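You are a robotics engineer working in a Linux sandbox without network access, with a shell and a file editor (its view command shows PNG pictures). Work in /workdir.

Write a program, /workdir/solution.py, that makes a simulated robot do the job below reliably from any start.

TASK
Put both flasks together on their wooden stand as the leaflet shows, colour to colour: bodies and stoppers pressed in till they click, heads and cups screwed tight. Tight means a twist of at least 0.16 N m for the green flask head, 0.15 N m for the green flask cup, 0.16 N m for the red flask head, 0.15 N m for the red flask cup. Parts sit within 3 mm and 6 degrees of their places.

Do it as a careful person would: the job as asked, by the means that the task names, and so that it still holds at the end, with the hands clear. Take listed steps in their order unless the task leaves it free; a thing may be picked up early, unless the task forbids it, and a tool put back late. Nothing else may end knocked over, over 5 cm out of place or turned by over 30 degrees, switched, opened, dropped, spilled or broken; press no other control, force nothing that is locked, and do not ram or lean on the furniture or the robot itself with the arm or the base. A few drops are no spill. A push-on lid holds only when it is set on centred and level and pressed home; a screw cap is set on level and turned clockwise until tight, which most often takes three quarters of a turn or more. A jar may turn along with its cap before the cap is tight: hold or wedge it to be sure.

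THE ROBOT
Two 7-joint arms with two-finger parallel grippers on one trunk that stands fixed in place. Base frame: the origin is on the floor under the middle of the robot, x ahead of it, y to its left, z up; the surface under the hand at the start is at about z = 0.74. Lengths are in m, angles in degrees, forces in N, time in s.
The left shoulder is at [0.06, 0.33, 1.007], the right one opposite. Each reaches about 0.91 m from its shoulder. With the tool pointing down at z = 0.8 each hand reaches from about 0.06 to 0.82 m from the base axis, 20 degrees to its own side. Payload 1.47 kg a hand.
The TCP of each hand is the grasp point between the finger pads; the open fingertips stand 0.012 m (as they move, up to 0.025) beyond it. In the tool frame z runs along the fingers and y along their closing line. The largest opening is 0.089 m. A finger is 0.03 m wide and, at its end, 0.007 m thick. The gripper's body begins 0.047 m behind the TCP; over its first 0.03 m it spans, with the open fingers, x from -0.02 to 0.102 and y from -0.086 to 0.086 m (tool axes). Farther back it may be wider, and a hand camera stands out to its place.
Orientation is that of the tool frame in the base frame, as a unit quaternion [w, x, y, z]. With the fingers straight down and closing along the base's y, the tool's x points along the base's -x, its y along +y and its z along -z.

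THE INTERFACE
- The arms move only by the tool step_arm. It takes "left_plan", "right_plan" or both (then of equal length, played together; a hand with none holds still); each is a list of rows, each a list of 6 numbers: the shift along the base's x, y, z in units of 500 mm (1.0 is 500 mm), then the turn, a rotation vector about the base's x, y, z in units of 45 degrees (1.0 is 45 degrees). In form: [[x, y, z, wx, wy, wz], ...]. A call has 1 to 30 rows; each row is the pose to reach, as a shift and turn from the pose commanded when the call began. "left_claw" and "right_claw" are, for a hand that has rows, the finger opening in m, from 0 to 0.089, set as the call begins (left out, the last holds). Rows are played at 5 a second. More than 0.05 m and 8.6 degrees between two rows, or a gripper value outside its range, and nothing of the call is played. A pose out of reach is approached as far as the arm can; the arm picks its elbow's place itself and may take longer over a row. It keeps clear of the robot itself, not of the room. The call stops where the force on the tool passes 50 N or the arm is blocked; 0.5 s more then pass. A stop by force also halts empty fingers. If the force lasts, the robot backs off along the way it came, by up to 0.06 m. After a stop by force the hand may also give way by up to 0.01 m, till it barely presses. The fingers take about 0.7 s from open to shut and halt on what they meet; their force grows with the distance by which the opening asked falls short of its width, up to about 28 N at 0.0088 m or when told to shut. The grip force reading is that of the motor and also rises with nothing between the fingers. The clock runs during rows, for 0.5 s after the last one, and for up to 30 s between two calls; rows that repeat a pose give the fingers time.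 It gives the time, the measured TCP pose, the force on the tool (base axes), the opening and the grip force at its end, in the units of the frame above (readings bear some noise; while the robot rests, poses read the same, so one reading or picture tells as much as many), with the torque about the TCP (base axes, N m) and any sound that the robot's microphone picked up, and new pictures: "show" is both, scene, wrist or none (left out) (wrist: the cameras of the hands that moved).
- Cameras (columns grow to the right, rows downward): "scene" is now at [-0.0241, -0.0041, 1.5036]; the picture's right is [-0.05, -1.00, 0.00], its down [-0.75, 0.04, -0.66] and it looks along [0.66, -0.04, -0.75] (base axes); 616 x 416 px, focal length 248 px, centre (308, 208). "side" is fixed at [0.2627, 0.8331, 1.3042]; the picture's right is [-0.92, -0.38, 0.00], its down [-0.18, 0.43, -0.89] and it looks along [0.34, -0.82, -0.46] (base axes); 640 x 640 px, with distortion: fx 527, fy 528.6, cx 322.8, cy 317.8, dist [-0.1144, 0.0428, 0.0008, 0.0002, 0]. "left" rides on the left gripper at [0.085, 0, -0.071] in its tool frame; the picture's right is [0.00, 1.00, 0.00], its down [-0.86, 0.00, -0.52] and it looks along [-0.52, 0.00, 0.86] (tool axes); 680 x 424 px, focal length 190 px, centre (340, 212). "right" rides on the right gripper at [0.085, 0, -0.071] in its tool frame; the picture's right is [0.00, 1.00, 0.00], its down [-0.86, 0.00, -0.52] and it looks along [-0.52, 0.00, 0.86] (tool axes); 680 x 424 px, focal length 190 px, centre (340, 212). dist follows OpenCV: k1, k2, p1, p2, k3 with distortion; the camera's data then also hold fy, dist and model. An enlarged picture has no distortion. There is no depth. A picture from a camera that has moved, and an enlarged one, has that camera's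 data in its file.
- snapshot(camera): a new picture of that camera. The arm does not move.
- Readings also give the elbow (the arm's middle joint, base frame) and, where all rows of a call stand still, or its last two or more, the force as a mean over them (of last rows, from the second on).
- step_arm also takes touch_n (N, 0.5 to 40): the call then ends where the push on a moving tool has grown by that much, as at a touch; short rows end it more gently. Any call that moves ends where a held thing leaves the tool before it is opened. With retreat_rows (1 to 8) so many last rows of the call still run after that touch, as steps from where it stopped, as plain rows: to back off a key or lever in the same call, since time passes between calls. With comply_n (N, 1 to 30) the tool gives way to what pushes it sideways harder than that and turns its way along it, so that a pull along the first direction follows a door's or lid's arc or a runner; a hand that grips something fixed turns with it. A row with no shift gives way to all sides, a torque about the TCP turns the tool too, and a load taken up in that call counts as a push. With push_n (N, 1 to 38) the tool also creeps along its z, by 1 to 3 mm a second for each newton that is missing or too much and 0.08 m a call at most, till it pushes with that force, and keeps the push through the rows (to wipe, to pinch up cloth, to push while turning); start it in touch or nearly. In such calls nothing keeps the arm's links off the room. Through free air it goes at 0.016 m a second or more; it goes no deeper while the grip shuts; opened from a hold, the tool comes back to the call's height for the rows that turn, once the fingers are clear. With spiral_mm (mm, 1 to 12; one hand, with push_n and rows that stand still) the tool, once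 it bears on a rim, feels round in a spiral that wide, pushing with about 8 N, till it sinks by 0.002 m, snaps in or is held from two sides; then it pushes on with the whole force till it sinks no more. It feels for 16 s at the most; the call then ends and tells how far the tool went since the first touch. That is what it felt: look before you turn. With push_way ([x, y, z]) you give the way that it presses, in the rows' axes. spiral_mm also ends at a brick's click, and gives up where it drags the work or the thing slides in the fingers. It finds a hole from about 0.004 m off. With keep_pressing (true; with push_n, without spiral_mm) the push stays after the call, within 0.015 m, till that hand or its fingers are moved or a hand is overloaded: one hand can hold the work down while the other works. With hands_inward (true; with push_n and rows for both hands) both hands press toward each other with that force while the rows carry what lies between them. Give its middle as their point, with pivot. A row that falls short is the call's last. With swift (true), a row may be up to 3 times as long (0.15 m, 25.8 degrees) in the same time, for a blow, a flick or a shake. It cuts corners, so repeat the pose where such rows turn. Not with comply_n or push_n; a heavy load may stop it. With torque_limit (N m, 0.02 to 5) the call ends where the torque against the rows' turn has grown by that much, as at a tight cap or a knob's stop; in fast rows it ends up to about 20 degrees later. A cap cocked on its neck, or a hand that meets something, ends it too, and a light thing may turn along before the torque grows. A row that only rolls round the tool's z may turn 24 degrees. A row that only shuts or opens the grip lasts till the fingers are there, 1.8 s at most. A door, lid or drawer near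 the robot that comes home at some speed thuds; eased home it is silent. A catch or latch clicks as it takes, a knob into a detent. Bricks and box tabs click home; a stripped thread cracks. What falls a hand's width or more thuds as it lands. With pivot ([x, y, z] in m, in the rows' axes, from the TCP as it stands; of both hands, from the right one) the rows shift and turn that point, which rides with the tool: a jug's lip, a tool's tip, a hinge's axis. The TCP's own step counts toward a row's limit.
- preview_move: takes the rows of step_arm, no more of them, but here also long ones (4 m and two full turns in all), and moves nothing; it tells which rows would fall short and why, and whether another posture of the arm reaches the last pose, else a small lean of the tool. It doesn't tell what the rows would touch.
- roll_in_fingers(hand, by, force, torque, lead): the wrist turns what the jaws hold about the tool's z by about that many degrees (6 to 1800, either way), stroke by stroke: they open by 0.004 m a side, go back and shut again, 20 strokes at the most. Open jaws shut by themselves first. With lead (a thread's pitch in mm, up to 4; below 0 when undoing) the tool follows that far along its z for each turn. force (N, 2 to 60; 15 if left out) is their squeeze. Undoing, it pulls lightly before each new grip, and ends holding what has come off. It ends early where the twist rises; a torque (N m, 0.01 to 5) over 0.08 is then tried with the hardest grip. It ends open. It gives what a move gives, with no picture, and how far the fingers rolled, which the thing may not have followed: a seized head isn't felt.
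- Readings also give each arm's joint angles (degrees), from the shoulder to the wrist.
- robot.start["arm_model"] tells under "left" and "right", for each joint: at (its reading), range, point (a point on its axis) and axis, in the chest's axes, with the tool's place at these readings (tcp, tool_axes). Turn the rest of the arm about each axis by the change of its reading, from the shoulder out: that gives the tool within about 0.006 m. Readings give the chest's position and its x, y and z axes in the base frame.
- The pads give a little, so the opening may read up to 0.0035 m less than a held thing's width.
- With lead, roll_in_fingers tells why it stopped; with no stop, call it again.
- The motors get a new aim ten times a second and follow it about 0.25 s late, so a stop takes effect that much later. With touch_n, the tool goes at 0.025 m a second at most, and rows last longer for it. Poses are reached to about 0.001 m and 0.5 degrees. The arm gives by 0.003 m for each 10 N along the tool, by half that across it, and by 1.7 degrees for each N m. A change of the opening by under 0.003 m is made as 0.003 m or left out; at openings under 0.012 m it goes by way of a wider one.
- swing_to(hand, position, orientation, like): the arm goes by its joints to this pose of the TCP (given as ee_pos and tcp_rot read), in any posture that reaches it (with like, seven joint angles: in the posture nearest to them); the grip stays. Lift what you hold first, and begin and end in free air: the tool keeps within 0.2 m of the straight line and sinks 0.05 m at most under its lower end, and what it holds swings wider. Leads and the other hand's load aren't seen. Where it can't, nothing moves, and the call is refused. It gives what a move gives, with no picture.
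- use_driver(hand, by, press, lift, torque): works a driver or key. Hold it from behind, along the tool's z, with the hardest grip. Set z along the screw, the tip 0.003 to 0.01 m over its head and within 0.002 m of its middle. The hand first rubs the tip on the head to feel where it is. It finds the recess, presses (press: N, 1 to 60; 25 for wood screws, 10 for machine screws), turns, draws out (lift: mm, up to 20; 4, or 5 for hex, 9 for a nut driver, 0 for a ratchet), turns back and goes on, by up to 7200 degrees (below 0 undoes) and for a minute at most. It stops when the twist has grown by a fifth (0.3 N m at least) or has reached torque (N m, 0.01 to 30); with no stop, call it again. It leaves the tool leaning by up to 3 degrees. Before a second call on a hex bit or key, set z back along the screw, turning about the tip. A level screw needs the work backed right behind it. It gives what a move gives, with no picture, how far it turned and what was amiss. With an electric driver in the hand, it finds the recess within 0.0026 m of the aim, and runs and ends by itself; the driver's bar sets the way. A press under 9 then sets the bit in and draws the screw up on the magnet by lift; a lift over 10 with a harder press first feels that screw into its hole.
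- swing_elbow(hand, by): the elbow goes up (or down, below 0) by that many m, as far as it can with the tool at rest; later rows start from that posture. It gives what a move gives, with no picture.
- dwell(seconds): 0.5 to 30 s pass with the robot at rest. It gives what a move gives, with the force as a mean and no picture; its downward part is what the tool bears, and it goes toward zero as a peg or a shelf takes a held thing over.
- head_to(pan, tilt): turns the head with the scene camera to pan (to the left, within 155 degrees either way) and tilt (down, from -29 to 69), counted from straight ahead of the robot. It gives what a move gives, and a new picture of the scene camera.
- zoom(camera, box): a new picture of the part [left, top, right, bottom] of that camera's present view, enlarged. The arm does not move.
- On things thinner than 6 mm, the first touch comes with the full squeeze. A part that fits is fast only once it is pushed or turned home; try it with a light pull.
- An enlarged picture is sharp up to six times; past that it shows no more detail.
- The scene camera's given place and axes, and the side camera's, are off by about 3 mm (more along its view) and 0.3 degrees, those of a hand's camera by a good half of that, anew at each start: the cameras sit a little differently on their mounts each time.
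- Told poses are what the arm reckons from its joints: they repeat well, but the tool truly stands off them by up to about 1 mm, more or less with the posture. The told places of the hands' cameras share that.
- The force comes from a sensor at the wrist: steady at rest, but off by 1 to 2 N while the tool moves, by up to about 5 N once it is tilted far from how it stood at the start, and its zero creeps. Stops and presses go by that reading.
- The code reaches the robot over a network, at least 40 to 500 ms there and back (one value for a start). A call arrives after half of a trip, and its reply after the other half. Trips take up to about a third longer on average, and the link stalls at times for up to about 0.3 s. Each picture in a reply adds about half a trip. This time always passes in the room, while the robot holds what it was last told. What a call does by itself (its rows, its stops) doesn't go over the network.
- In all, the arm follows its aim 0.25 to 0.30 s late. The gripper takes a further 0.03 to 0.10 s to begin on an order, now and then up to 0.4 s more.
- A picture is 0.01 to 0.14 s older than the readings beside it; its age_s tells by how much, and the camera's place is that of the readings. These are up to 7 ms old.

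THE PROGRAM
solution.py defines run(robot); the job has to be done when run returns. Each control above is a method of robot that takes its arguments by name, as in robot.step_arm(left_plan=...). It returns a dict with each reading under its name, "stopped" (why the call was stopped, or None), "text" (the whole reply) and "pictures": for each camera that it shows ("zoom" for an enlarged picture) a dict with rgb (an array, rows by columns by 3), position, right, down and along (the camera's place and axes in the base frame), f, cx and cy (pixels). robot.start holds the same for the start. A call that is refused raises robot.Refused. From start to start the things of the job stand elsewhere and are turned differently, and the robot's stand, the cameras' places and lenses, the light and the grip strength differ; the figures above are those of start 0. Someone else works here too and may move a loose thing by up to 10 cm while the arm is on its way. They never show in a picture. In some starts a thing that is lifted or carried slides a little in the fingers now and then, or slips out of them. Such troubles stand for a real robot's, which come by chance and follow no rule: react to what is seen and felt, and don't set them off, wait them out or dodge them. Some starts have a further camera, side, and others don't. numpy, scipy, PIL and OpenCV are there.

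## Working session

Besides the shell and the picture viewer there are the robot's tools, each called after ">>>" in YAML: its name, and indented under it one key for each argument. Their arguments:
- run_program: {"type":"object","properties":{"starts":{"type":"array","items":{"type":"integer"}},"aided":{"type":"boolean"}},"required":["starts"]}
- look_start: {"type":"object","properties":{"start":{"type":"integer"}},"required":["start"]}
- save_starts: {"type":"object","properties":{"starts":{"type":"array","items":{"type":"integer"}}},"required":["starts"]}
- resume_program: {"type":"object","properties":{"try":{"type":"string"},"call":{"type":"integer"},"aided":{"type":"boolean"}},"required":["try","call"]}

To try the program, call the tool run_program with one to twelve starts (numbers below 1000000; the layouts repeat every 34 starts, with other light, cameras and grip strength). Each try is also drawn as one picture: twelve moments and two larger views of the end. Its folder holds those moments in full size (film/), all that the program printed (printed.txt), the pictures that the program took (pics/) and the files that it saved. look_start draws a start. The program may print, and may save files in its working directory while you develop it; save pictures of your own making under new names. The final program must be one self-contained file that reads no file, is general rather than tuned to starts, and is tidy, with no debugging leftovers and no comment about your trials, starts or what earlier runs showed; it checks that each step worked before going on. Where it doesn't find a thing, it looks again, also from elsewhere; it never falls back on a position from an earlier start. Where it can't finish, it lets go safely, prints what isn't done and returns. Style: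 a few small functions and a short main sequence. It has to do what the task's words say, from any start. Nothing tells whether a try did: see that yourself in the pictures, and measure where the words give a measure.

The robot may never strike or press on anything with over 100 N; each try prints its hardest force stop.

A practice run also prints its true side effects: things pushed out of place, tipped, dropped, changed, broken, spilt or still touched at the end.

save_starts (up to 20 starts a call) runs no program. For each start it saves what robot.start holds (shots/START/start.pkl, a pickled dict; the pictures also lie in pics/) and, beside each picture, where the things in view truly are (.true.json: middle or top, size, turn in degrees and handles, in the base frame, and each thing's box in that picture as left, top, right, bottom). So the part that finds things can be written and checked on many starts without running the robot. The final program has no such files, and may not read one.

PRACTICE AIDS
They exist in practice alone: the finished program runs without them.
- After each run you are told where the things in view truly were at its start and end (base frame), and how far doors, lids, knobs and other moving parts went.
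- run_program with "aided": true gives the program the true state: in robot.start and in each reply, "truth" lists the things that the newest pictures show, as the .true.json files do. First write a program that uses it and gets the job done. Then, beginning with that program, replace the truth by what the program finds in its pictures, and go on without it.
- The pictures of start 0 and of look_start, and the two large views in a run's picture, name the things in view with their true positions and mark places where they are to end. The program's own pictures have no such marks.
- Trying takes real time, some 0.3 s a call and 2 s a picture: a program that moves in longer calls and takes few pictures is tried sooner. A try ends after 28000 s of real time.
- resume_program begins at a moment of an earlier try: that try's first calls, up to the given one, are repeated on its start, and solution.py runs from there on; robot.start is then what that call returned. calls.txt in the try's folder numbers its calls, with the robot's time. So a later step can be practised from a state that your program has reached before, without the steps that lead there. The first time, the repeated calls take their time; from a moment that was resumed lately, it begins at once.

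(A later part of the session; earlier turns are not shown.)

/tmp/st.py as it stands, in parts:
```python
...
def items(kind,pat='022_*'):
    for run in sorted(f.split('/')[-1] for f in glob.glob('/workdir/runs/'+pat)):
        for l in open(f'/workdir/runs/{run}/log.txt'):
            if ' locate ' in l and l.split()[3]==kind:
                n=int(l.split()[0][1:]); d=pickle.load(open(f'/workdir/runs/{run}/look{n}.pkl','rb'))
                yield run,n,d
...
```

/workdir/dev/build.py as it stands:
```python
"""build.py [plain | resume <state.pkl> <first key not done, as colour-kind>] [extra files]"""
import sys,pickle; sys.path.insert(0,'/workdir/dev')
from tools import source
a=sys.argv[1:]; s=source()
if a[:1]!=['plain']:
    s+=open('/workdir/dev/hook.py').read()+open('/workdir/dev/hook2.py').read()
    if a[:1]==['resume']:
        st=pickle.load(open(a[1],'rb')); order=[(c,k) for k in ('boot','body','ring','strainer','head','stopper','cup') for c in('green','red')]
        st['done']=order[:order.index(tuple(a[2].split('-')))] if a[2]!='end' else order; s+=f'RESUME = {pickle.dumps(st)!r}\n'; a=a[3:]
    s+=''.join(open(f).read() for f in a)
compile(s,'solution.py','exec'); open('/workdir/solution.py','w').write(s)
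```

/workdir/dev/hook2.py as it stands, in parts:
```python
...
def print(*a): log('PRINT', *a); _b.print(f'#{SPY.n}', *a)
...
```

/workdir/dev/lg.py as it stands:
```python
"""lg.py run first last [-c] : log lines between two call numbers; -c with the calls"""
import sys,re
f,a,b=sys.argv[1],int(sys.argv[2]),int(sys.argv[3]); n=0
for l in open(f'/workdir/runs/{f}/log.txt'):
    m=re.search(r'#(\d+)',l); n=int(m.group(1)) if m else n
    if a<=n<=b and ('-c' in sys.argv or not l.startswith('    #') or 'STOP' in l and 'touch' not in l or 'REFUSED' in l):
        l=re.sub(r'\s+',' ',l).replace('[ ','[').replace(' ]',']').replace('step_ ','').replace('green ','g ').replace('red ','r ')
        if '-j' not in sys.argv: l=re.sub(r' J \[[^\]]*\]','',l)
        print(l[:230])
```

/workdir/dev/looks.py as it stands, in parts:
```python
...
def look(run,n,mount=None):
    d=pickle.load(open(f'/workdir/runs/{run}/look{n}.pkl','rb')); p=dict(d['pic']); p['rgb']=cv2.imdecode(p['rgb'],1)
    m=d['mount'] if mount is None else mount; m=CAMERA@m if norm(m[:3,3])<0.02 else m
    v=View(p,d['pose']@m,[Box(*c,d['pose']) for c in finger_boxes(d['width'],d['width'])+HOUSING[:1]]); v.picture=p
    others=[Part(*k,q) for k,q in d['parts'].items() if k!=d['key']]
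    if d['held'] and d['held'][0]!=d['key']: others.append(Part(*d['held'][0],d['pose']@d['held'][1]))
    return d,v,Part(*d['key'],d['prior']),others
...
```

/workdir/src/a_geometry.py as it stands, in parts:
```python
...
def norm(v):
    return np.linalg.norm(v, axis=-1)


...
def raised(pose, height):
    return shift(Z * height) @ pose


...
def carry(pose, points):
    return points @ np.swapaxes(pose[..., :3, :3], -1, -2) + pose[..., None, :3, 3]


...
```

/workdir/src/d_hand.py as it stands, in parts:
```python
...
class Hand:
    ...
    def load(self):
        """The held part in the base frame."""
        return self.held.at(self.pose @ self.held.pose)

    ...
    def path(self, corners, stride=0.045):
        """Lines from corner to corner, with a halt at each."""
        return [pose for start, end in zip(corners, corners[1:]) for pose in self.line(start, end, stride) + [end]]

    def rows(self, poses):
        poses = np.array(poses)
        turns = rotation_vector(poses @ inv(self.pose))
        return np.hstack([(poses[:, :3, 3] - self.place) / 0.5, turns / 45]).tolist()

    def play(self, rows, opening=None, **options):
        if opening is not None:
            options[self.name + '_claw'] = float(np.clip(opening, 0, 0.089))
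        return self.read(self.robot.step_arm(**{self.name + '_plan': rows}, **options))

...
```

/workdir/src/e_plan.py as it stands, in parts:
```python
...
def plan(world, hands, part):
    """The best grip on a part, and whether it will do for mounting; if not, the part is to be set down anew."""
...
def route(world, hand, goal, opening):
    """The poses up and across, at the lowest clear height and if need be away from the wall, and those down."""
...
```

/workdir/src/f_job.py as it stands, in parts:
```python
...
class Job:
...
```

View /tmp/o.png

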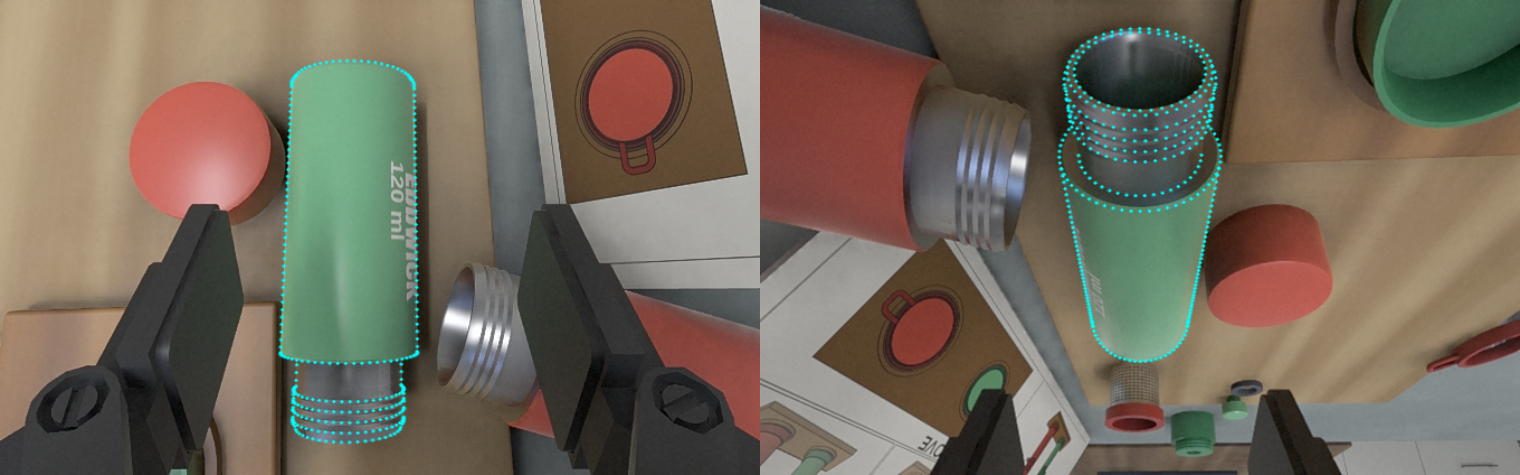

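```bash
cd /workdir && python3 dev/lg.py 028_start71 612 632 -c | cut -c1-190; python3 - <<'E'
import pickle,glob,re,numpy as np
r='/workdir/runs/028_start71'; last={}
for f in sorted(glob.glob(r+'/look*.pkl')+glob.glob(r+'/survey*.pkl'),key=lambda f:int(re.findall(r'\d+',f)[-1])):
    n=int(re.findall(r'\d+',f)[-1]); T=pickle.load(open(f,'rb'))['truth']
    for k in ('green flask cup','red flask body'):
        if k in T and (k not in last or np.linalg.norm(np.subtract(T[k]['centre'],last[k]))>.004): print(n,k,T[k]['centre'],T[k]['tilt']); last[k]=T[k]['centre']
E
```

```text
 #612 t1216 r plan=2 [654.9 -149. 966.2] F [1. 0.7 8.1] Tz 0.00 w 0.0 
 #613 t1218 r plan=2 [655.1 -149.5 966.2] F [0.9 1.2 11.6] Tz -0.01 w 0.0 
 #614 t1219 r plan=2 [654.4 -149.3 965.8] F [1.3 1.2 14.8] Tz 0.00 w 0.0 
 #615 t1220 r plan=2 [654.9 -148.9 965.8] F [0.7 0.8 18.4] Tz 0.00 w 0.0 
 #616 t1221 r plan=2 [654.8 -148.8 965.6] F [0.8 0.9 20.4] Tz -0.01 w 0.0 
 #617 t1223 r plan=2 [654.9 -149.8 965.4] F [0.8 1.6 23.8] Tz 0.00 w 0.0 
 #618 t1224 r plan=2 [655.2 -149. 965.3] F [-0.1 0.7 27.3] Tz -0.01 w 0.0 
 #619 t1225 r plan=2 [654.1 -149.2 965.] F [-0.2 0.6 30.2] Tz 0.00 w 0.0 heard: snap 
 #620 t1226 r plan=2 [653.9 -149.1 965.4] F [2.3 1.2 1.6] Tz 0.00 w 0.0 
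 #621 t1228 r plan=1 claw=0.016 [654.2 -149.4 966.2] F [2. 1. 3.5] Tz -0.01 w 15.5 
 in_place right r stopper (after #621, t1228) 
 #622 t1229 r plan=4 claw=0.07 [654.2 -149.8 987.7] F [2.1 1.2 0.7] Tz -0.01 w 70.4 
 #623 locate r stopper 0.87 moved [0.8 0.6 0.] [654.7 -148.9 931.8] t0.1 ERR [-0.3 0.1 -0.2] t0 
 #624 t1231 r plan=2 [653.8 -149.7 1018.8] F [2. 1.1 0.9] Tz -0.01 w 70.4 
 #625 t1234 swing r [329.7 -420.2 1029.9] F [2.1 1.2 0.8] Tz -0.01 w 70.4 
 mount g cup (after #625, t1234) 
 pick g cup (after #625, t1234) 
 #626 preview right every row is in reach 
 plan right direct=True cost 6 pitch 0 tilt 1 yaw 0 gap 9 roomy=True 0.6s 
 #627 t1237 r plan=10 claw=0.066 [681. -364.3 851.6] F [2.3 1.2 1.] Tz 0.00 w 66.4 
 #629 locate g cup -0.09 None 
 #629 inspect g cup FAILED [-8.5 -9.7 -9.8] [681.1 -364.3 764.5] t1.2 ERR [466.1 261.7 740.5] t90 
PRINT g cup: it is no longer where it was 
 #630 t1240 r plan=5 [680.8 -364.3 1020.9] F [2.2 1. 0.7] Tz 0.00 w 66.4 
 #631 t1243 swing r [329.7 -419.4 1029.5] F [2.2 1. 0.7] Tz -0.02 w 66.4 
 mount g cup (after #631, t1243) 
 search (after #631, t1243) 
 #632 t1244 l plan=1 claw=0.089 [329.9 419.9 1029.4] F [0.4 -0.4 -0.1] Tz 0.01 w 88.8 
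6 green flask cup [0.68, -0.364, 0.764] 0
6 red flask body [0.776, -0.358, 0.776] 90
193 green flask cup [0.447, -0.368, 0.764] 90
193 red flask body [0.76, -0.35, 0.776] 90
209 green flask cup [0.215, -0.626, 0.024] 90
236 red flask body [0.463, 0.007, 0.769] 88
248 red flask body [0.455, -0.051, 0.834] 0
257 red flask body [0.455, -0.05, 0.811] 0
289 red flask body [0.61, -0.163, 0.865] 0
295 red flask body [0.653, -0.149, 0.836] 0
```

```bash
cd /workdir && python3 dev/lg.py 028_start71 188 266 -c | grep -v "swing\|preview" | cut -c1-190
```

```text
 #188 t327 r plan=3 [639.6 -35.6 1018.7] F [0.4 0.4 0.5] Tz -0.01 w 69.6 
 mount r body (after #189, t330) 
 pick r body (after #189, t330) 
 plan right direct=False cost 109 pitch 45 tilt 47 yaw -96 gap 9 roomy=True 0.4s 
 #191 t335 r plan=17 claw=0.072 [774.4 -321.5 857.6] F [-0.2 0.3 1.3] Tz -0.02 w 72.8 
 #193 locate r body 0.02 None 
 #193 inspect r body FAILED [1.7 0.3 -0.1] [777.5 -357.8 776.2] t89.8 ERR [17.5 -7.8 0.2] t90 
PRINT r body: it is no longer where it was 
 #194 t338 r plan=5 [758.7 -325.5 1034.3] F [0.2 0.5 1.] Tz -0.04 w 72.8 heard: thud 
 mount r body (after #195, t342) 
 search (after #195, t342) 
 #196 t343 l plan=1 claw=0.089 [329.5 420.5 1030.2] F [0.1 0.3 -0.1] Tz 0.01 w 88.8 
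 #202 t352 r plan=1 claw=0.089 [330.4 -419.9 1030.] F [0.9 0.7 0.6] Tz -0.01 w 88.8 
 identify 2 views; missing 
 r body [759. -350.4 776.2] t90.4 ERR [-1. -0.4 0.2] t90 
 pick r body (after #209, t359) 
 plan right direct=False cost 18 pitch 105 tilt 15 yaw 21 gap 9 roomy=True 0.2s 
 #211 t364 r plan=12 claw=0.072 [779.8 -342.2 856.3] F [0.7 1.1 0.8] Tz -0.03 w 71.5 
 #212 inspect r body [89.9 89.7 89.6 39.9 -3.5] moved [1.6 0.4 0.5] [760.6 -350. 776.7] t89.4 ERR [0.6 0. 0.7] t90 
 plan right direct=False cost 16 pitch 105 tilt 16 yaw 21 gap 9 roomy=True 0.2s 
 #214 t366 r plan=2 claw=0.072 [781.3 -342.6 856.2] F [0.7 0.9 0.6] Tz -0.02 w 71.5 
 #215 t370 r plan=3 touch_n=5 [781.1 -341.2 785.9] F [0.8 0.9 0.8] Tz -0.02 w 71.5 
 #216 t372 r plan=1 claw=0.0 [781.1 -341.4 786.3] F [-0.3 1. 1.] Tz -0.03 w 53.2 
 put_down right (after #216, t372) 
 #218 t376 r plan=15 [470.2 15.6 865.7] F [0.8 1. -1.] Tz -0.02 w 52.8 
 #219 t380 r plan=3 touch_n=10 [474.7 16. 823.] F [-3.1 -2.2 17.3] Tz -0.01 w 0.0 STOP stopped in row 2 (right hand): the held thing left the tool; 
PRINT r body: it slipped out of the fingers 
 #220 t381 r plan=6 [472.3 14.3 904.2] F [0.6 0.6 0.] Tz -0.02 w 0.0 STOP stopped in row 3 (right hand): the held thing left the tool; 
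PRINT r body: the right hand did not get through 
 #221 t382 r plan=4 [472.3 13.7 1027.3] F [0.8 1. 0.8] Tz -0.01 w 0.0 
 mount r body (after #222, t384) 
 search (after #222, t384) 
 #223 t385 l plan=1 claw=0.089 [330.5 419.4 1030.] F [0.3 -0.2 -0.4] Tz 0.01 w 88.8 
 #230 t394 r plan=1 claw=0.089 [330.3 -419.9 1030.2] F [0.4 0.7 0.6] Tz 0.00 w 88.8 
 identify 2 views; missing 
 r body [464.7 7.4 770.4] t87.2 ERR [1.7 0.4 1.4] t88 
 pick r body (after #236, t403) 
 plan left direct=False cost 51 pitch 45 tilt 42 yaw 41 gap 9 roomy=True 0.4s 
 #238 t408 l plan=12 claw=0.072 [489.1 27.9 849.4] F [2.4 2. -2.7] Tz 0.01 w 72.0 
 #239 inspect r body [99.7 61.5 31. 3.8] moved [0.6 0.2 -0.8] [465.3 7.7 769.6] t87.9 ERR [2.3 0.7 0.6] t88 
 plan left direct=False cost 48 pitch 45 tilt 43 yaw 40 gap 9 roomy=True 0.3s 
 #241 t410 l plan=2 claw=0.072 [489.9 28.9 848.4] F [2.4 1.9 -3.1] Tz 0.01 w 72.0 
 #242 t414 l plan=3 touch_n=5 [489.4 28.2 777.6] F [2.3 1.6 -2.9] Tz 0.00 w 72.0 
 #243 t416 l plan=1 claw=0.0 [489.2 28.4 777.6] F [2.4 1.8 -3.] Tz 0.03 w 52.8 
 put_down left (after #243, t416) 
 #245 t421 l plan=20 [453.3 -40.3 877.6] F [3.6 0. -2.6] Tz -0.32 w 52.8 
 #246 t422 l plan=2 [450.7 -43.7 878.] F [3.8 0. -1.9] Tz -0.34 w 52.8 
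 #247 t424 l plan=2 touch_n=10 [450.9 -43.9 867.5] F [3.5 -0.2 -1.7] Tz -0.29 w 52.8 
 #248 locate r body 1.21 moved [0.4 -1.2 -2.2] [454.3 -51.1 833.4] t0.4 ERR [-0.7 -0.1 -0.6] t0 
 #250 t426 l plan=5 [454.1 -41.7 869.8] F [3.9 0.3 -2.9] Tz -0.41 w 52.8 
 #251 t429 l plan=4 touch_n=3 [453.6 -42.3 844.7] F [4.3 0.8 -1.6] Tz -0.44 w 52.8 STOP stopped in row 2 (left hand): the force on the tool changed 
 #252 t430 l plan=1 claw=0.0708 [453.6 -42.3 844.6] F [4.1 0.5 -1.6] Tz -0.42 w 70.4 
 #253 t433 l plan=7 [452.9 -42.6 1023.8] F [3.8 0.5 -1.9] Tz -0.40 w 70.4 
 pick r body (after #254, t436) 
 plan right direct=True cost 2 pitch 0 tilt 0 yaw 10 gap 9 roomy=True 0.6s 
 #256 t440 r plan=10 claw=0.0622 [454.3 -51.6 953.4] F [0.5 0.9 0.4] Tz 0.00 w 61.6 
 #257 inspect r body [104. 103.6] moved [0.6 1.1 0.4] [455.1 -49.4 811.1] t0.2 ERR [0.1 0.6 0.1] t0 
 plan right direct=True cost 1 pitch 0 tilt 0 yaw 15 gap 9 roomy=True 0.3s 
 #259 t442 r plan=2 claw=0.0622 [454.7 -49.4 953.8] F [0.6 1. 0.4] Tz 0.00 w 61.6 
 #260 t446 r plan=3 touch_n=5 [454.8 -50.3 883.2] F [0.8 0.7 0.5] Tz -0.02 w 61.6 
 #261 t448 r plan=1 claw=0.0 [454.7 -50.2 883.4] F [0.6 0.9 0.5] Tz -0.02 w 43.5 
 set_in right (after #261, t448) 
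 #262 t450 r plan=9 [472.2 -61. 964.5] F [0.4 1.3 0.7] Tz -0.01 w 0.0 STOP stopped in row 4 (right hand): the held thing left the tool; 
PRINT r body: it slipped out of the fingers 
 #263 t451 r plan=3 [472.2 -60.9 1024.2] F [0.7 0.9 0.5] Tz -0.01 w 0.0 
 mount r body (after #264, t454) 
 search (after #264, t454) 
 #265 t455 l plan=1 claw=0.089 [329.9 419.9 1030.3] F [0.6 0.3 -0.5] Tz 0.00 w 88.3 
```

```bash
cd /workdir && sed -n 186,196p runs/028_start71/calls.txt; python3 dev/lg.py 028_start71 189 194 -c -j | cut -c1-250; ls runs/028_start71/pics | wc -l; python3 - <<'E'
import sys; sys.path.insert(0,'/workdir/dev')
from looks import *
np.set_printoptions(precision=2,suppress=True)
d,v,p,o=look('028_start71',193); print(p.axis,p.foot*1e3, d['pose'][:3,:3])
print({k:(t['centre'],t['tilt'],t['yaw'],t['size']) for k,t in d['truth'].items() if 'red' in k or 'cup' in k or 'small' in k})
import json,os
fs=sorted(glob.glob('runs/028_start71/pics/*.png')); 
k=[i for i,f in enumerate(fs) if cv2.imread(f).shape==v.picture['rgb'].shape and np.array_equal(cv2.imread(f)[...,::-1],v.picture['rgb'])][:1]; print(k,fs[k[0]] if k else None)
cv2.imwrite('/tmp/o.png',np.hstack([cv2.resize(cv2.imread(fs[i]),(760,475)) for i in (k[0]-1,k[0])]))
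E
```

```text
186 325.3 s step_arm
187 325.6 s zoom
188 327.4 s step_arm
189 330.2 s swing_to
190 330.8 s preview_move
191 335.0 s step_arm
192 335.3 s zoom
193 336.0 s zoom
194 338.3 s step_arm
195 341.8 s swing_to
196 343.0 s step_arm
 #189 t330 swing r [330.2 -420.6 1029.7] F [0.6 0.8 0.7] Tz -0.01 w 69.6 J [-3 -40 -12 140 -7 79 -11] 
 mount r body (after #189, t330) 
 pick r body (after #189, t330) 
 #190 preview right every row is in reach 
 plan right direct=False cost 109 pitch 45 tilt 47 yaw -96 gap 9 roomy=True 0.4s 
 #191 t335 r plan=17 claw=0.072 [774.4 -321.5 857.6] F [-0.2 0.3 1.3] Tz -0.02 w 72.8 J [14 59 -1 56 -48 73 128] 
 #193 locate r body 0.02 None 
 #193 inspect r body FAILED [1.7 0.3 -0.1] [777.5 -357.8 776.2] t89.8 ERR [17.5 -7.8 0.2] t90 
PRINT r body: it is no longer where it was 
 #194 t338 r plan=5 [758.7 -325.5 1034.3] F [0.2 0.5 1.] Tz -0.04 w 72.8 J [16 48 -2 47 -45 86 115] heard: thud 
520
[-0.  1.  0.] [ 777.59 -428.83  776.  ] [[-0.18 -0.97  0.18]
 [-0.71  0.   -0.7 ]
 [ 0.68 -0.26 -0.69]]
{'small tea strainer': ([0.656, -0.261, 0.771], 0, -43.0, [0.037, 0.037, 0.044]), 'red flask boot': ([0.653, -0.149, 0.771], 0, -6.0, [0.06, 0.06, 0.02]), 'red carry ring': ([0.532, 0.284, 0.753], 0, -125.0, [0.071, 0.054, 0.009]), 'green flask cup': ([0.447, -0.368, 0.764], 90, -132.0, [0.048, 0.048, 0.03]), 'red flask body': ([0.76, -0.35, 0.776], 90, -70.0, [0.054, 0.054, 0.142]), 'red flask head': ([0.8, -0.187, 0.767], 19, -177.0, [0.054, 0.054, 0.038]), 'red spout stopper': ([0.725, -0.455, 0.758], 0, 58.0, [0.028, 0.027, 0.018]), 'red flask cup': ([0.653, 0.085, 0.764], 0, -90.0, [0.054, 0.054, 0.03])}
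[77] runs/028_start71/pics/224_zoom.png
```

View /tmp/o.png

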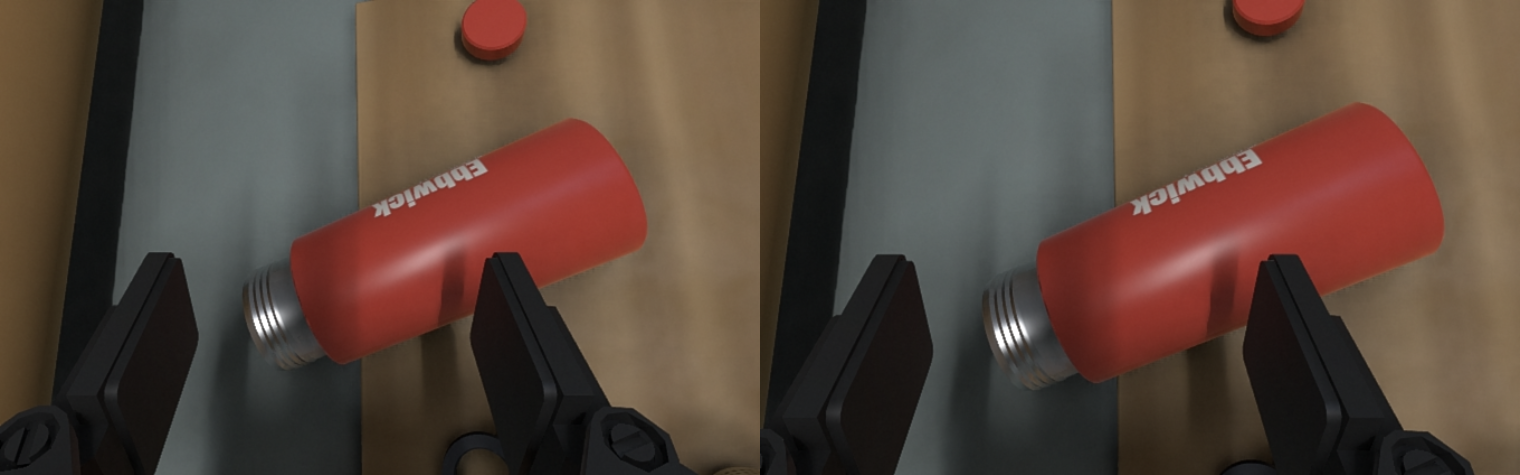

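```bash
cd /workdir && cat > /tmp/x2.py <<'E'

def _mount(job, part):
    if part.key != ('red', 'body'): return
    grip, ready = plan(job.world, job.hands, job.world.parts[part.key]); hand = grip.hand
    a, b = route(job.world, hand, raised(grip.pose, 0.07), grip.opening)
    for pose in a + b:
        r = hand.play(hand.rows([pose]), grip.opening, show='both')
        skin = carry(hand.pose, hand.skin())
        _b.print(hand.place * 1e3, 'low %.0f' % (skin[:, 2].min() * 1e3), hand.force, [(t['centre'], t['tilt'], t['yaw']) for t in r['truth'] if t['name'] in ('red flask body', 'green flask cup')])
Job.mount = _mount
Job.aim_loop = lambda *a: None
E
python3 dev/build.py resume runs/028_start71/state189.pkl red-body /tmp/x2.py
```

```text
(no output)
```

>>> resume_program:
  try: "028_start71"
  call: 189
  aided: true

```text
start 71: the program ran to its end; ended at 360 s after 20 calls; force stops 0; side effects: none; picture: runs/029_start71/film.png
truly, at the start (base frame, m): green flask boot middle [0.509, -0.17, 0.758], turned 99.0 degrees; green carry ring middle [0.609, -0.489, 0.754], turned 138.0 degrees; small tea strainer middle [0.656, -0.261, 0.771], turned -41.0 degrees; red flask boot middle [0.508, -0.253, 0.758], turned -24.0 degrees; red carry ring middle [0.532, 0.284, 0.753], turned -125.0 degrees; large tea strainer middle [0.736, 0.236, 0.771], turned -35.0 degrees; green flask body middle [0.651, 0.318, 0.772], turned 89.0 degrees; green flask head middle [0.656, 0.157, 0.768], turned 101.0 degrees; green spout stopper middle [0.807, 0.222, 0.75], turned -105.0 degrees; green flask cup middle [0.68, -0.364, 0.764], turned 138.0 degrees; red flask body middle [0.776, -0.358, 0.776], turned 174.0 degrees; red flask head middle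 [0.8, -0.187, 0.767], turned -177.0 degrees; red spout stopper middle [0.725, -0.455, 0.758], turned 58.0 degrees; red flask cup middle [0.653, 0.085, 0.764], turned -90.0 degrees
truly, at the end (base frame, m): green flask boot middle [0.653, -0.029, 0.771], turned 82.0 degrees; green carry ring middle [0.609, -0.489, 0.754], turned 138.0 degrees; small tea strainer middle [0.656, -0.261, 0.771], turned -41.0 degrees; red flask boot middle [0.653, -0.149, 0.771], turned -6.0 degrees; red carry ring middle [0.532, 0.284, 0.753], turned -125.0 degrees; large tea strainer middle [0.736, 0.236, 0.771], turned -35.0 degrees; green flask body middle [0.653, -0.029, 0.826], turned -141.0 degrees; green flask head middle [0.656, 0.157, 0.768], turned 101.0 degrees; green spout stopper middle [0.807, 0.222, 0.75], turned -105.0 degrees; green flask cup middle [0.68, -0.364, 0.764], turned 138.0 degrees; red flask body middle [0.774, -0.358, 0.776], turned -180.0 degrees; red flask head middle [0.8, -0.187, 0.767], turned -177.0 degrees; red spout stopper middle [0.725, -0.455, 0.758], turned 58.0 degrees; red flask cup middle [0.653, 0.085, 0.764], turned -90.0 degrees
[ 357.9 -413.8 1019.3] low 999 [0.6 0.3 0.8] [([0.68, -0.364, 0.764], 0, 138.0), ([0.774, -0.358, 0.776], 90, -180.0)]
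[ 386.  -407.6 1007.8] low 986 [0.2 1.1 0.5] [([0.68, -0.364, 0.764], 0, 138.0), ([0.774, -0.358, 0.776], 90, -180.0)]
[ 413.9 -402.2  998.1] low 974 [0.5 0.6 0.8] [([0.68, -0.364, 0.764], 0, 138.0), ([0.774, -0.358, 0.776], 90, -180.0)]
[ 441.4 -395.3  986.5] low 961 [0.9 0.7 0.7] [([0.68, -0.364, 0.764], 0, 138.0), ([0.774, -0.358, 0.776], 90, -180.0)]
[ 469.2 -389.6  974.8] low 947 [0.6 0.6 0.8] [([0.68, -0.364, 0.764], 0, 138.0), ([0.774, -0.358, 0.776], 90, -180.0)]
[ 496.5 -383.5  965.9] low 937 [0.4 0.6 0.8] [([0.68, -0.364, 0.764], 0, 138.0), ([0.774, -0.358, 0.776], 90, -180.0)]
[ 524.9 -377.2  954.4] low 925 [0.6 0.6 0.8] [([0.68, -0.364, 0.764], 0, 138.0), ([0.774, -0.358, 0.776], 90, -180.0)]
[ 552.4 -370.7  943.2] low 914 [0.3 0.9 0.6] [([0.68, -0.364, 0.764], 0, 138.0), ([0.774, -0.358, 0.776], 90, -180.0)]
[ 580.  -364.4  932.3] low 903 [0.4 0.6 1. ] [([0.68, -0.364, 0.764], 0, 138.0), ([0.774, -0.358, 0.776], 90, -180.0)]
[ 608.  -358.8  922. ] low 894 [0.1 0.9 0.6] [([0.68, -0.364, 0.764], 0, 138.0), ([0.774, -0.358, 0.776], 90, -180.0)]
[ 636.2 -352.6  912. ] low 886 [0.5 0.5 0.9] [([0.68, -0.364, 0.764], 0, 138.0), ([0.774, -0.358, 0.776], 90, -180.0)]
[ 662.8 -346.1  899.9] low 875 [0.4 0.5 1. ] [([0.68, -0.364, 0.764], 0, 138.0), ([0.774, -0.358, 0.776], 90, -180.0)]
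[ 691.4 -340.2  889.5] low 865 [0.3 0.5 0.7] [([0.68, -0.364, 0.764], 0, 138.0), ([0.774, -0.358, 0.776], 90, -180.0)]
[ 718.2 -333.6  878.5] low 851 [0.2 0.5 0.9] [([0.68, -0.364, 0.764], 0, 138.0), ([0.774, -0.358, 0.776], 90, -180.0)]
[ 746.6 -327.8  867.5] low 837 [0.2 0.5 0.5] [([0.68, -0.364, 0.764], 0, 138.0), ([0.774, -0.358, 0.776], 90, -180.0)]
[ 776.2 -322.5  862. ] low 828 [0.9 0.6 2.4] [([0.68, -0.364, 0.764], 0, 138.0), ([0.774, -0.358, 0.776], 90, -180.0)]
[ 773.8 -321.2  853.4] low 820 [0.5 0.4 1.2] [([0.68, -0.364, 0.764], 0, 138.0), ([0.774, -0.358, 0.776], 90, -180.0)]
#20 Both flasks are put together.
end t359 calls 20
```

```bash
cd /workdir && cat > /tmp/x2.py <<'E'

def _mount(job, part):
    if part.key != ('red', 'body'): return
    grip, ready = plan(job.world, job.hands, job.world.parts[part.key]); hand = grip.hand
    a, b = route(job.world, hand, raised(grip.pose, 0.07), grip.opening)
    P = a + b
    def say(r): _b.print('t%.1f' % r['t'], hand.place * 1e3, hand.force, hand.joints, r['right_elbow'], [(t['centre'], t['tilt'], t['yaw']) for t in r['truth'] if t['name'] in ('red flask body', 'green flask cup')])
    say(hand.play(hand.rows(P[:KK]), grip.opening, show='both'))
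    for _ in range(2): say(hand.play([[0] * 6], show='both'))
Job.mount = _mount
Job.aim_loop = lambda *a: None
Job.tidy = lambda *a: None
KK = 17
E
python3 dev/build.py resume runs/028_start71/state189.pkl red-body /tmp/x2.py
```

```text
(no output)
```

>>> resume_program:
  try: "028_start71"
  call: 189
  aided: true

```text
start 71: the program ran to its end; ended at 338 s after 4 calls; force stops 0; side effects: vf cup a on the floor; picture: runs/030_start71/film.png
truly, at the start (base frame, m): green flask boot middle [0.509, -0.17, 0.758], turned 99.0 degrees; green carry ring middle [0.609, -0.489, 0.754], turned 138.0 degrees; small tea strainer middle [0.656, -0.261, 0.771], turned -41.0 degrees; red flask boot middle [0.508, -0.253, 0.758], turned -24.0 degrees; red carry ring middle [0.532, 0.284, 0.753], turned -125.0 degrees; large tea strainer middle [0.736, 0.236, 0.771], turned -35.0 degrees; green flask body middle [0.651, 0.318, 0.772], turned 89.0 degrees; green flask head middle [0.656, 0.157, 0.768], turned 101.0 degrees; green spout stopper middle [0.807, 0.222, 0.75], turned -105.0 degrees; green flask cup middle [0.68, -0.364, 0.764], turned 138.0 degrees; red flask body middle [0.776, -0.358, 0.776], turned 174.0 degrees; red flask head middle [0.8, -0.187, 0.767], turned -177.0 degrees; red spout stopper middle [0.725, -0.455, 0.758], turned 58.0 degrees; red flask cup middle [0.653, 0.085, 0.764], turned -90.0 degrees
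truly, at the end (base frame, m): green flask boot middle [0.653, -0.029, 0.771], turned 82.0 degrees; green carry ring middle [0.609, -0.489, 0.754], turned 138.0 degrees; small tea strainer middle [0.656, -0.261, 0.771], turned -43.0 degrees; red flask boot middle [0.653, -0.149, 0.771], turned -6.0 degrees; red carry ring middle [0.532, 0.284, 0.753], turned -125.0 degrees; large tea strainer middle [0.736, 0.236, 0.771], turned -35.0 degrees; green flask body middle [0.653, -0.029, 0.826], turned -141.0 degrees; green flask head middle [0.656, 0.157, 0.768], turned 101.0 degrees; green spout stopper middle [0.807, 0.222, 0.75], turned -105.0 degrees; green flask cup middle [0.198, -0.612, 0.697], turned -30.0 degrees; red flask body middle [0.76, -0.35, 0.776], turned -70.0 degrees; red flask head middle [0.8, -0.187, 0.767], turned -177.0 degrees; red spout stopper middle [0.725, -0.455, 0.758], turned 58.0 degrees; red flask cup middle [0.653, 0.085, 0.764], turned -90.0 degrees; flask stand middle [0.653, -0.09, 0.758], turned -90.0 degrees; flask kit board middle [0.653, -0.09, 0.747], turned -90.0 degrees
t335.1 [ 774.6 -321.2  857.2] [0.1 0.4 1. ] [ 14.3  58.8  -0.9  55.5 -48.4  72.9 128.2] [0.3289, -0.262, 1.114] [([0.638, -0.307, 0.775], 98, -88.0), ([0.76, -0.35, 0.776], 90, -70.0)]
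t336.3 [ 774.6 -321.5  857.5] [0.  0.6 1.3] [ 14.2  58.6  -0.9  55.7 -48.4  72.7 128.1] [0.3291, -0.2629, 1.1149] [([0.405, -0.414, 0.764], 90, 48.0), ([0.76, -0.35, 0.776], 90, -70.0)]
t337.6 [ 774.6 -321.5  857.4] [0.1 0.6 1.2] [ 14.2  58.6  -0.9  55.7 -48.4  72.8 128.1] [0.3291, -0.2629, 1.1149] [([0.253, -0.583, 0.764], 90, -132.0), ([0.76, -0.35, 0.776], 90, -70.0)]
#4 Both flasks are put together.
end t338 calls 4
```

```bash
cd /workdir && sed -i 's/^KK = .*/KK = 14/' /tmp/x2.py && python3 dev/build.py resume runs/028_start71/state189.pkl red-body /tmp/x2.py
```

```text
(no output)
```

>>> resume_program:
  try: "028_start71"
  call: 189
  aided: true

```text
start 71: the program ran to its end; ended at 339 s after 4 calls; force stops 0; side effects: none; picture: runs/031_start71/film.png
truly, at the start (base frame, m): green flask boot middle [0.509, -0.17, 0.758], turned 99.0 degrees; green carry ring middle [0.609, -0.489, 0.754], turned 138.0 degrees; small tea strainer middle [0.656, -0.261, 0.771], turned -41.0 degrees; red flask boot middle [0.508, -0.253, 0.758], turned -24.0 degrees; red carry ring middle [0.532, 0.284, 0.753], turned -125.0 degrees; large tea strainer middle [0.736, 0.236, 0.771], turned -35.0 degrees; green flask body middle [0.651, 0.318, 0.772], turned 89.0 degrees; green flask head middle [0.656, 0.157, 0.768], turned 101.0 degrees; green spout stopper middle [0.807, 0.222, 0.75], turned -105.0 degrees; green flask cup middle [0.68, -0.364, 0.764], turned 138.0 degrees; red flask body middle [0.776, -0.358, 0.776], turned 174.0 degrees; red flask head middle [0.8, -0.187, 0.767], turned -177.0 degrees; red spout stopper middle [0.725, -0.455, 0.758], turned 58.0 degrees; red flask cup middle [0.653, 0.085, 0.764], turned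 -90.0 degrees
truly, at the end (base frame, m): green flask boot middle [0.653, -0.029, 0.771], turned 82.0 degrees; green carry ring middle [0.609, -0.489, 0.754], turned 138.0 degrees; small tea strainer middle [0.656, -0.261, 0.771], turned -41.0 degrees; red flask boot middle [0.653, -0.149, 0.771], turned -6.0 degrees; red carry ring middle [0.532, 0.284, 0.753], turned -125.0 degrees; large tea strainer middle [0.736, 0.236, 0.771], turned -35.0 degrees; green flask body middle [0.653, -0.029, 0.826], turned -141.0 degrees; green flask head middle [0.656, 0.157, 0.768], turned 101.0 degrees; green spout stopper middle [0.807, 0.222, 0.75], turned -105.0 degrees; green flask cup middle [0.68, -0.364, 0.764], turned 138.0 degrees; red flask body middle [0.774, -0.358, 0.776], turned -180.0 degrees; red flask head middle [0.8, -0.187, 0.767], turned -177.0 degrees; red spout stopper middle [0.725, -0.455, 0.758], turned 58.0 degrees; red flask cup middle [0.653, 0.085, 0.764], turned -90.0 degrees; flask stand middle [0.653, -0.09, 0.758], turned -90.0 degrees; flask kit board middle [0.653, -0.09, 0.747], turned -90.0 degrees
t335.2 [ 718.4 -334.6  880.6] [0.2 0.5 1.1] [  9.   40.9   3.7  79.9 -47.9  66.3 118.9] [0.2879, -0.29, 1.194] [([0.68, -0.364, 0.764], 0, 138.0), ([0.774, -0.358, 0.776], 90, -180.0)]
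t337.3 [ 718.5 -333.5  879.7] [0.3 0.8 1.1] [  9.2  41.1   3.7  79.8 -47.9  66.4 119. ] [0.2891, -0.29, 1.1931] [([0.68, -0.364, 0.764], 0, 138.0), ([0.774, -0.358, 0.776], 90, -180.0)]
t338.6 [ 718.3 -333.6  878.9] [0.  0.5 1. ] [  9.1  41.1   3.7  79.8 -47.9  66.3 119. ] [0.2891, -0.29, 1.1931] [([0.68, -0.364, 0.764], 0, 138.0), ([0.774, -0.358, 0.776], 90, -180.0)]
#4 Both flasks are put together.
end t339 calls 4
```

```bash
cd /workdir && sed -i 's/^KK = .*/KK = 17/; s/raised(grip.pose, 0.07)/raised(grip.pose, 0.078)/' /tmp/x2.py && python3 dev/build.py resume runs/028_start71/state189.pkl red-body /tmp/x2.py
```

```text
(no output)
```

>>> resume_program:
  try: "028_start71"
  call: 189
  aided: true

```text
start 71: the program ran to its end; ended at 338 s after 4 calls; force stops 0; side effects: none; picture: runs/032_start71/film.png
truly, at the start (base frame, m): green flask boot middle [0.509, -0.17, 0.758], turned 99.0 degrees; green carry ring middle [0.609, -0.489, 0.754], turned 138.0 degrees; small tea strainer middle [0.656, -0.261, 0.771], turned -41.0 degrees; red flask boot middle [0.508, -0.253, 0.758], turned -24.0 degrees; red carry ring middle [0.532, 0.284, 0.753], turned -125.0 degrees; large tea strainer middle [0.736, 0.236, 0.771], turned -35.0 degrees; green flask body middle [0.651, 0.318, 0.772], turned 89.0 degrees; green flask head middle [0.656, 0.157, 0.768], turned 101.0 degrees; green spout stopper middle [0.807, 0.222, 0.75], turned -105.0 degrees; green flask cup middle [0.68, -0.364, 0.764], turned 138.0 degrees; red flask body middle [0.776, -0.358, 0.776], turned 174.0 degrees; red flask head middle [0.8, -0.187, 0.767], turned -177.0 degrees; red spout stopper middle [0.725, -0.455, 0.758], turned 58.0 degrees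; red flask cup middle [0.653, 0.085, 0.764], turned -90.0 degrees
truly, at the end (base frame, m): green flask boot middle [0.653, -0.029, 0.771], turned 82.0 degrees; green carry ring middle [0.609, -0.489, 0.754], turned 138.0 degrees; small tea strainer middle [0.656, -0.261, 0.771], turned -41.0 degrees; red flask boot middle [0.653, -0.149, 0.771], turned -6.0 degrees; red carry ring middle [0.532, 0.284, 0.753], turned -125.0 degrees; large tea strainer middle [0.736, 0.236, 0.771], turned -35.0 degrees; green flask body middle [0.653, -0.029, 0.826], turned -141.0 degrees; green flask head middle [0.656, 0.157, 0.768], turned 101.0 degrees; green spout stopper middle [0.807, 0.222, 0.75], turned -105.0 degrees; green flask cup middle [0.68, -0.364, 0.764], turned 138.0 degrees; red flask body middle [0.774, -0.358, 0.776], turned -180.0 degrees; red flask head middle [0.8, -0.187, 0.767], turned -177.0 degrees; red spout stopper middle [0.725, -0.455, 0.758], turned 58.0 degrees; red flask cup middle [0.653, 0.085, 0.764], turned -90.0 degrees; flask stand middle [0.653, -0.09, 0.758], turned -90.0 degrees; flask kit board middle [0.653, -0.09, 0.747], turned -90.0 degrees
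t335.1 [ 774.4 -321.6  865.8] [0.  0.2 1.2] [ 14.2  58.3  -0.7  55.1 -48.6  73.8 127.6] [0.3289, -0.263, 1.116] [([0.68, -0.364, 0.764], 0, 138.0), ([0.774, -0.358, 0.776], 90, -180.0)]
t336.4 [ 774.5 -321.6  866. ] [0.1 0.4 1.2] [ 14.2  58.3  -0.7  55.1 -48.6  73.8 127.6] [0.3281, -0.2629, 1.1159] [([0.68, -0.364, 0.764], 0, 138.0), ([0.774, -0.358, 0.776], 90, -180.0)]
t337.6 [ 774.5 -321.6  866. ] [0.1 0.5 1.2] [ 14.2  58.3  -0.7  55.1 -48.6  73.8 127.6] [0.3281, -0.2629, 1.1159] [([0.68, -0.364, 0.764], 0, 138.0), ([0.774, -0.358, 0.776], 90, -180.0)]
#4 Both flasks are put together.
end t338 calls 4
```

```bash
cd /workdir && sed -i 's/raised(grip.pose, 0.078)/raised(grip.pose, 0.0725)/' /tmp/x2.py && python3 dev/build.py resume runs/028_start71/state189.pkl red-body /tmp/x2.py
```

```text
(no output)
```

>>> resume_program:
  try: "028_start71"
  call: 189
  aided: true

```text
start 71: the program ran to its end; ended at 338 s after 4 calls; force stops 0; side effects: vf cup a on the floor; picture: runs/033_start71/film.png
truly, at the start (base frame, m): green flask boot middle [0.509, -0.17, 0.758], turned 99.0 degrees; green carry ring middle [0.609, -0.489, 0.754], turned 138.0 degrees; small tea strainer middle [0.656, -0.261, 0.771], turned -41.0 degrees; red flask boot middle [0.508, -0.253, 0.758], turned -24.0 degrees; red carry ring middle [0.532, 0.284, 0.753], turned -125.0 degrees; large tea strainer middle [0.736, 0.236, 0.771], turned -35.0 degrees; green flask body middle [0.651, 0.318, 0.772], turned 89.0 degrees; green flask head middle [0.656, 0.157, 0.768], turned 101.0 degrees; green spout stopper middle [0.807, 0.222, 0.75], turned -105.0 degrees; green flask cup middle [0.68, -0.364, 0.764], turned 138.0 degrees; red flask body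 middle [0.776, -0.358, 0.776], turned 174.0 degrees; red flask head middle [0.8, -0.187, 0.767], turned -177.0 degrees; red spout stopper middle [0.725, -0.455, 0.758], turned 58.0 degrees; red flask cup middle [0.653, 0.085, 0.764], turned -90.0 degrees
truly, at the end (base frame, m): green flask boot middle [0.653, -0.029, 0.771], turned 82.0 degrees; green carry ring middle [0.609, -0.489, 0.754], turned 138.0 degrees; small tea strainer middle [0.656, -0.261, 0.771], turned -43.0 degrees; red flask boot middle [0.653, -0.149, 0.771], turned -6.0 degrees; red carry ring middle [0.532, 0.284, 0.753], turned -125.0 degrees; large tea strainer middle [0.736, 0.236, 0.771], turned -35.0 degrees; green flask body middle [0.653, -0.029, 0.826], turned -141.0 degrees; green flask head middle [0.656, 0.157, 0.768], turned 101.0 degrees; green spout stopper middle [0.807, 0.222, 0.75], turned -105.0 degrees; green flask cup middle [0.217, -0.608, 0.753], turned -82.0 degrees; red flask body middle [0.76, -0.35, 0.776], turned -70.0 degrees; red flask head middle [0.8, -0.187, 0.767], turned -177.0 degrees; red spout stopper middle [0.725, -0.455, 0.758], turned 58.0 degrees; red flask cup middle [0.653, 0.085, 0.764], turned -90.0 degrees; flask stand middle [0.653, -0.09, 0.758], turned -90.0 degrees; flask kit board middle [0.653, -0.09, 0.747], turned -90.0 degrees
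t335.2 [ 774.5 -321.4  859.3] [-0.1  0.4  0.9] [ 14.2  58.6  -0.8  55.3 -48.3  73.2 127.7] [0.3289, -0.263, 1.115] [([0.648, -0.32, 0.777], 71, -138.0), ([0.759, -0.35, 0.776], 90, -70.0)]
t336.4 [ 774.7 -321.7  860.1] [0.2 0.5 1.2] [ 14.2  58.5  -0.8  55.5 -48.4  73.1 127.9] [0.3289, -0.263, 1.115] [([0.414, -0.403, 0.764], 90, 48.0), ([0.76, -0.35, 0.776], 90, -70.0)]
t337.7 [ 774.6 -321.7  860.1] [0.1 0.6 1.1] [ 14.2  58.5  -0.8  55.5 -48.4  73.1 127.9] [0.3289, -0.263, 1.115] [([0.262, -0.574, 0.764], 90, -132.0), ([0.76, -0.35, 0.776], 90, -70.0)]
#4 Both flasks are put together.
end t338 calls 4
```

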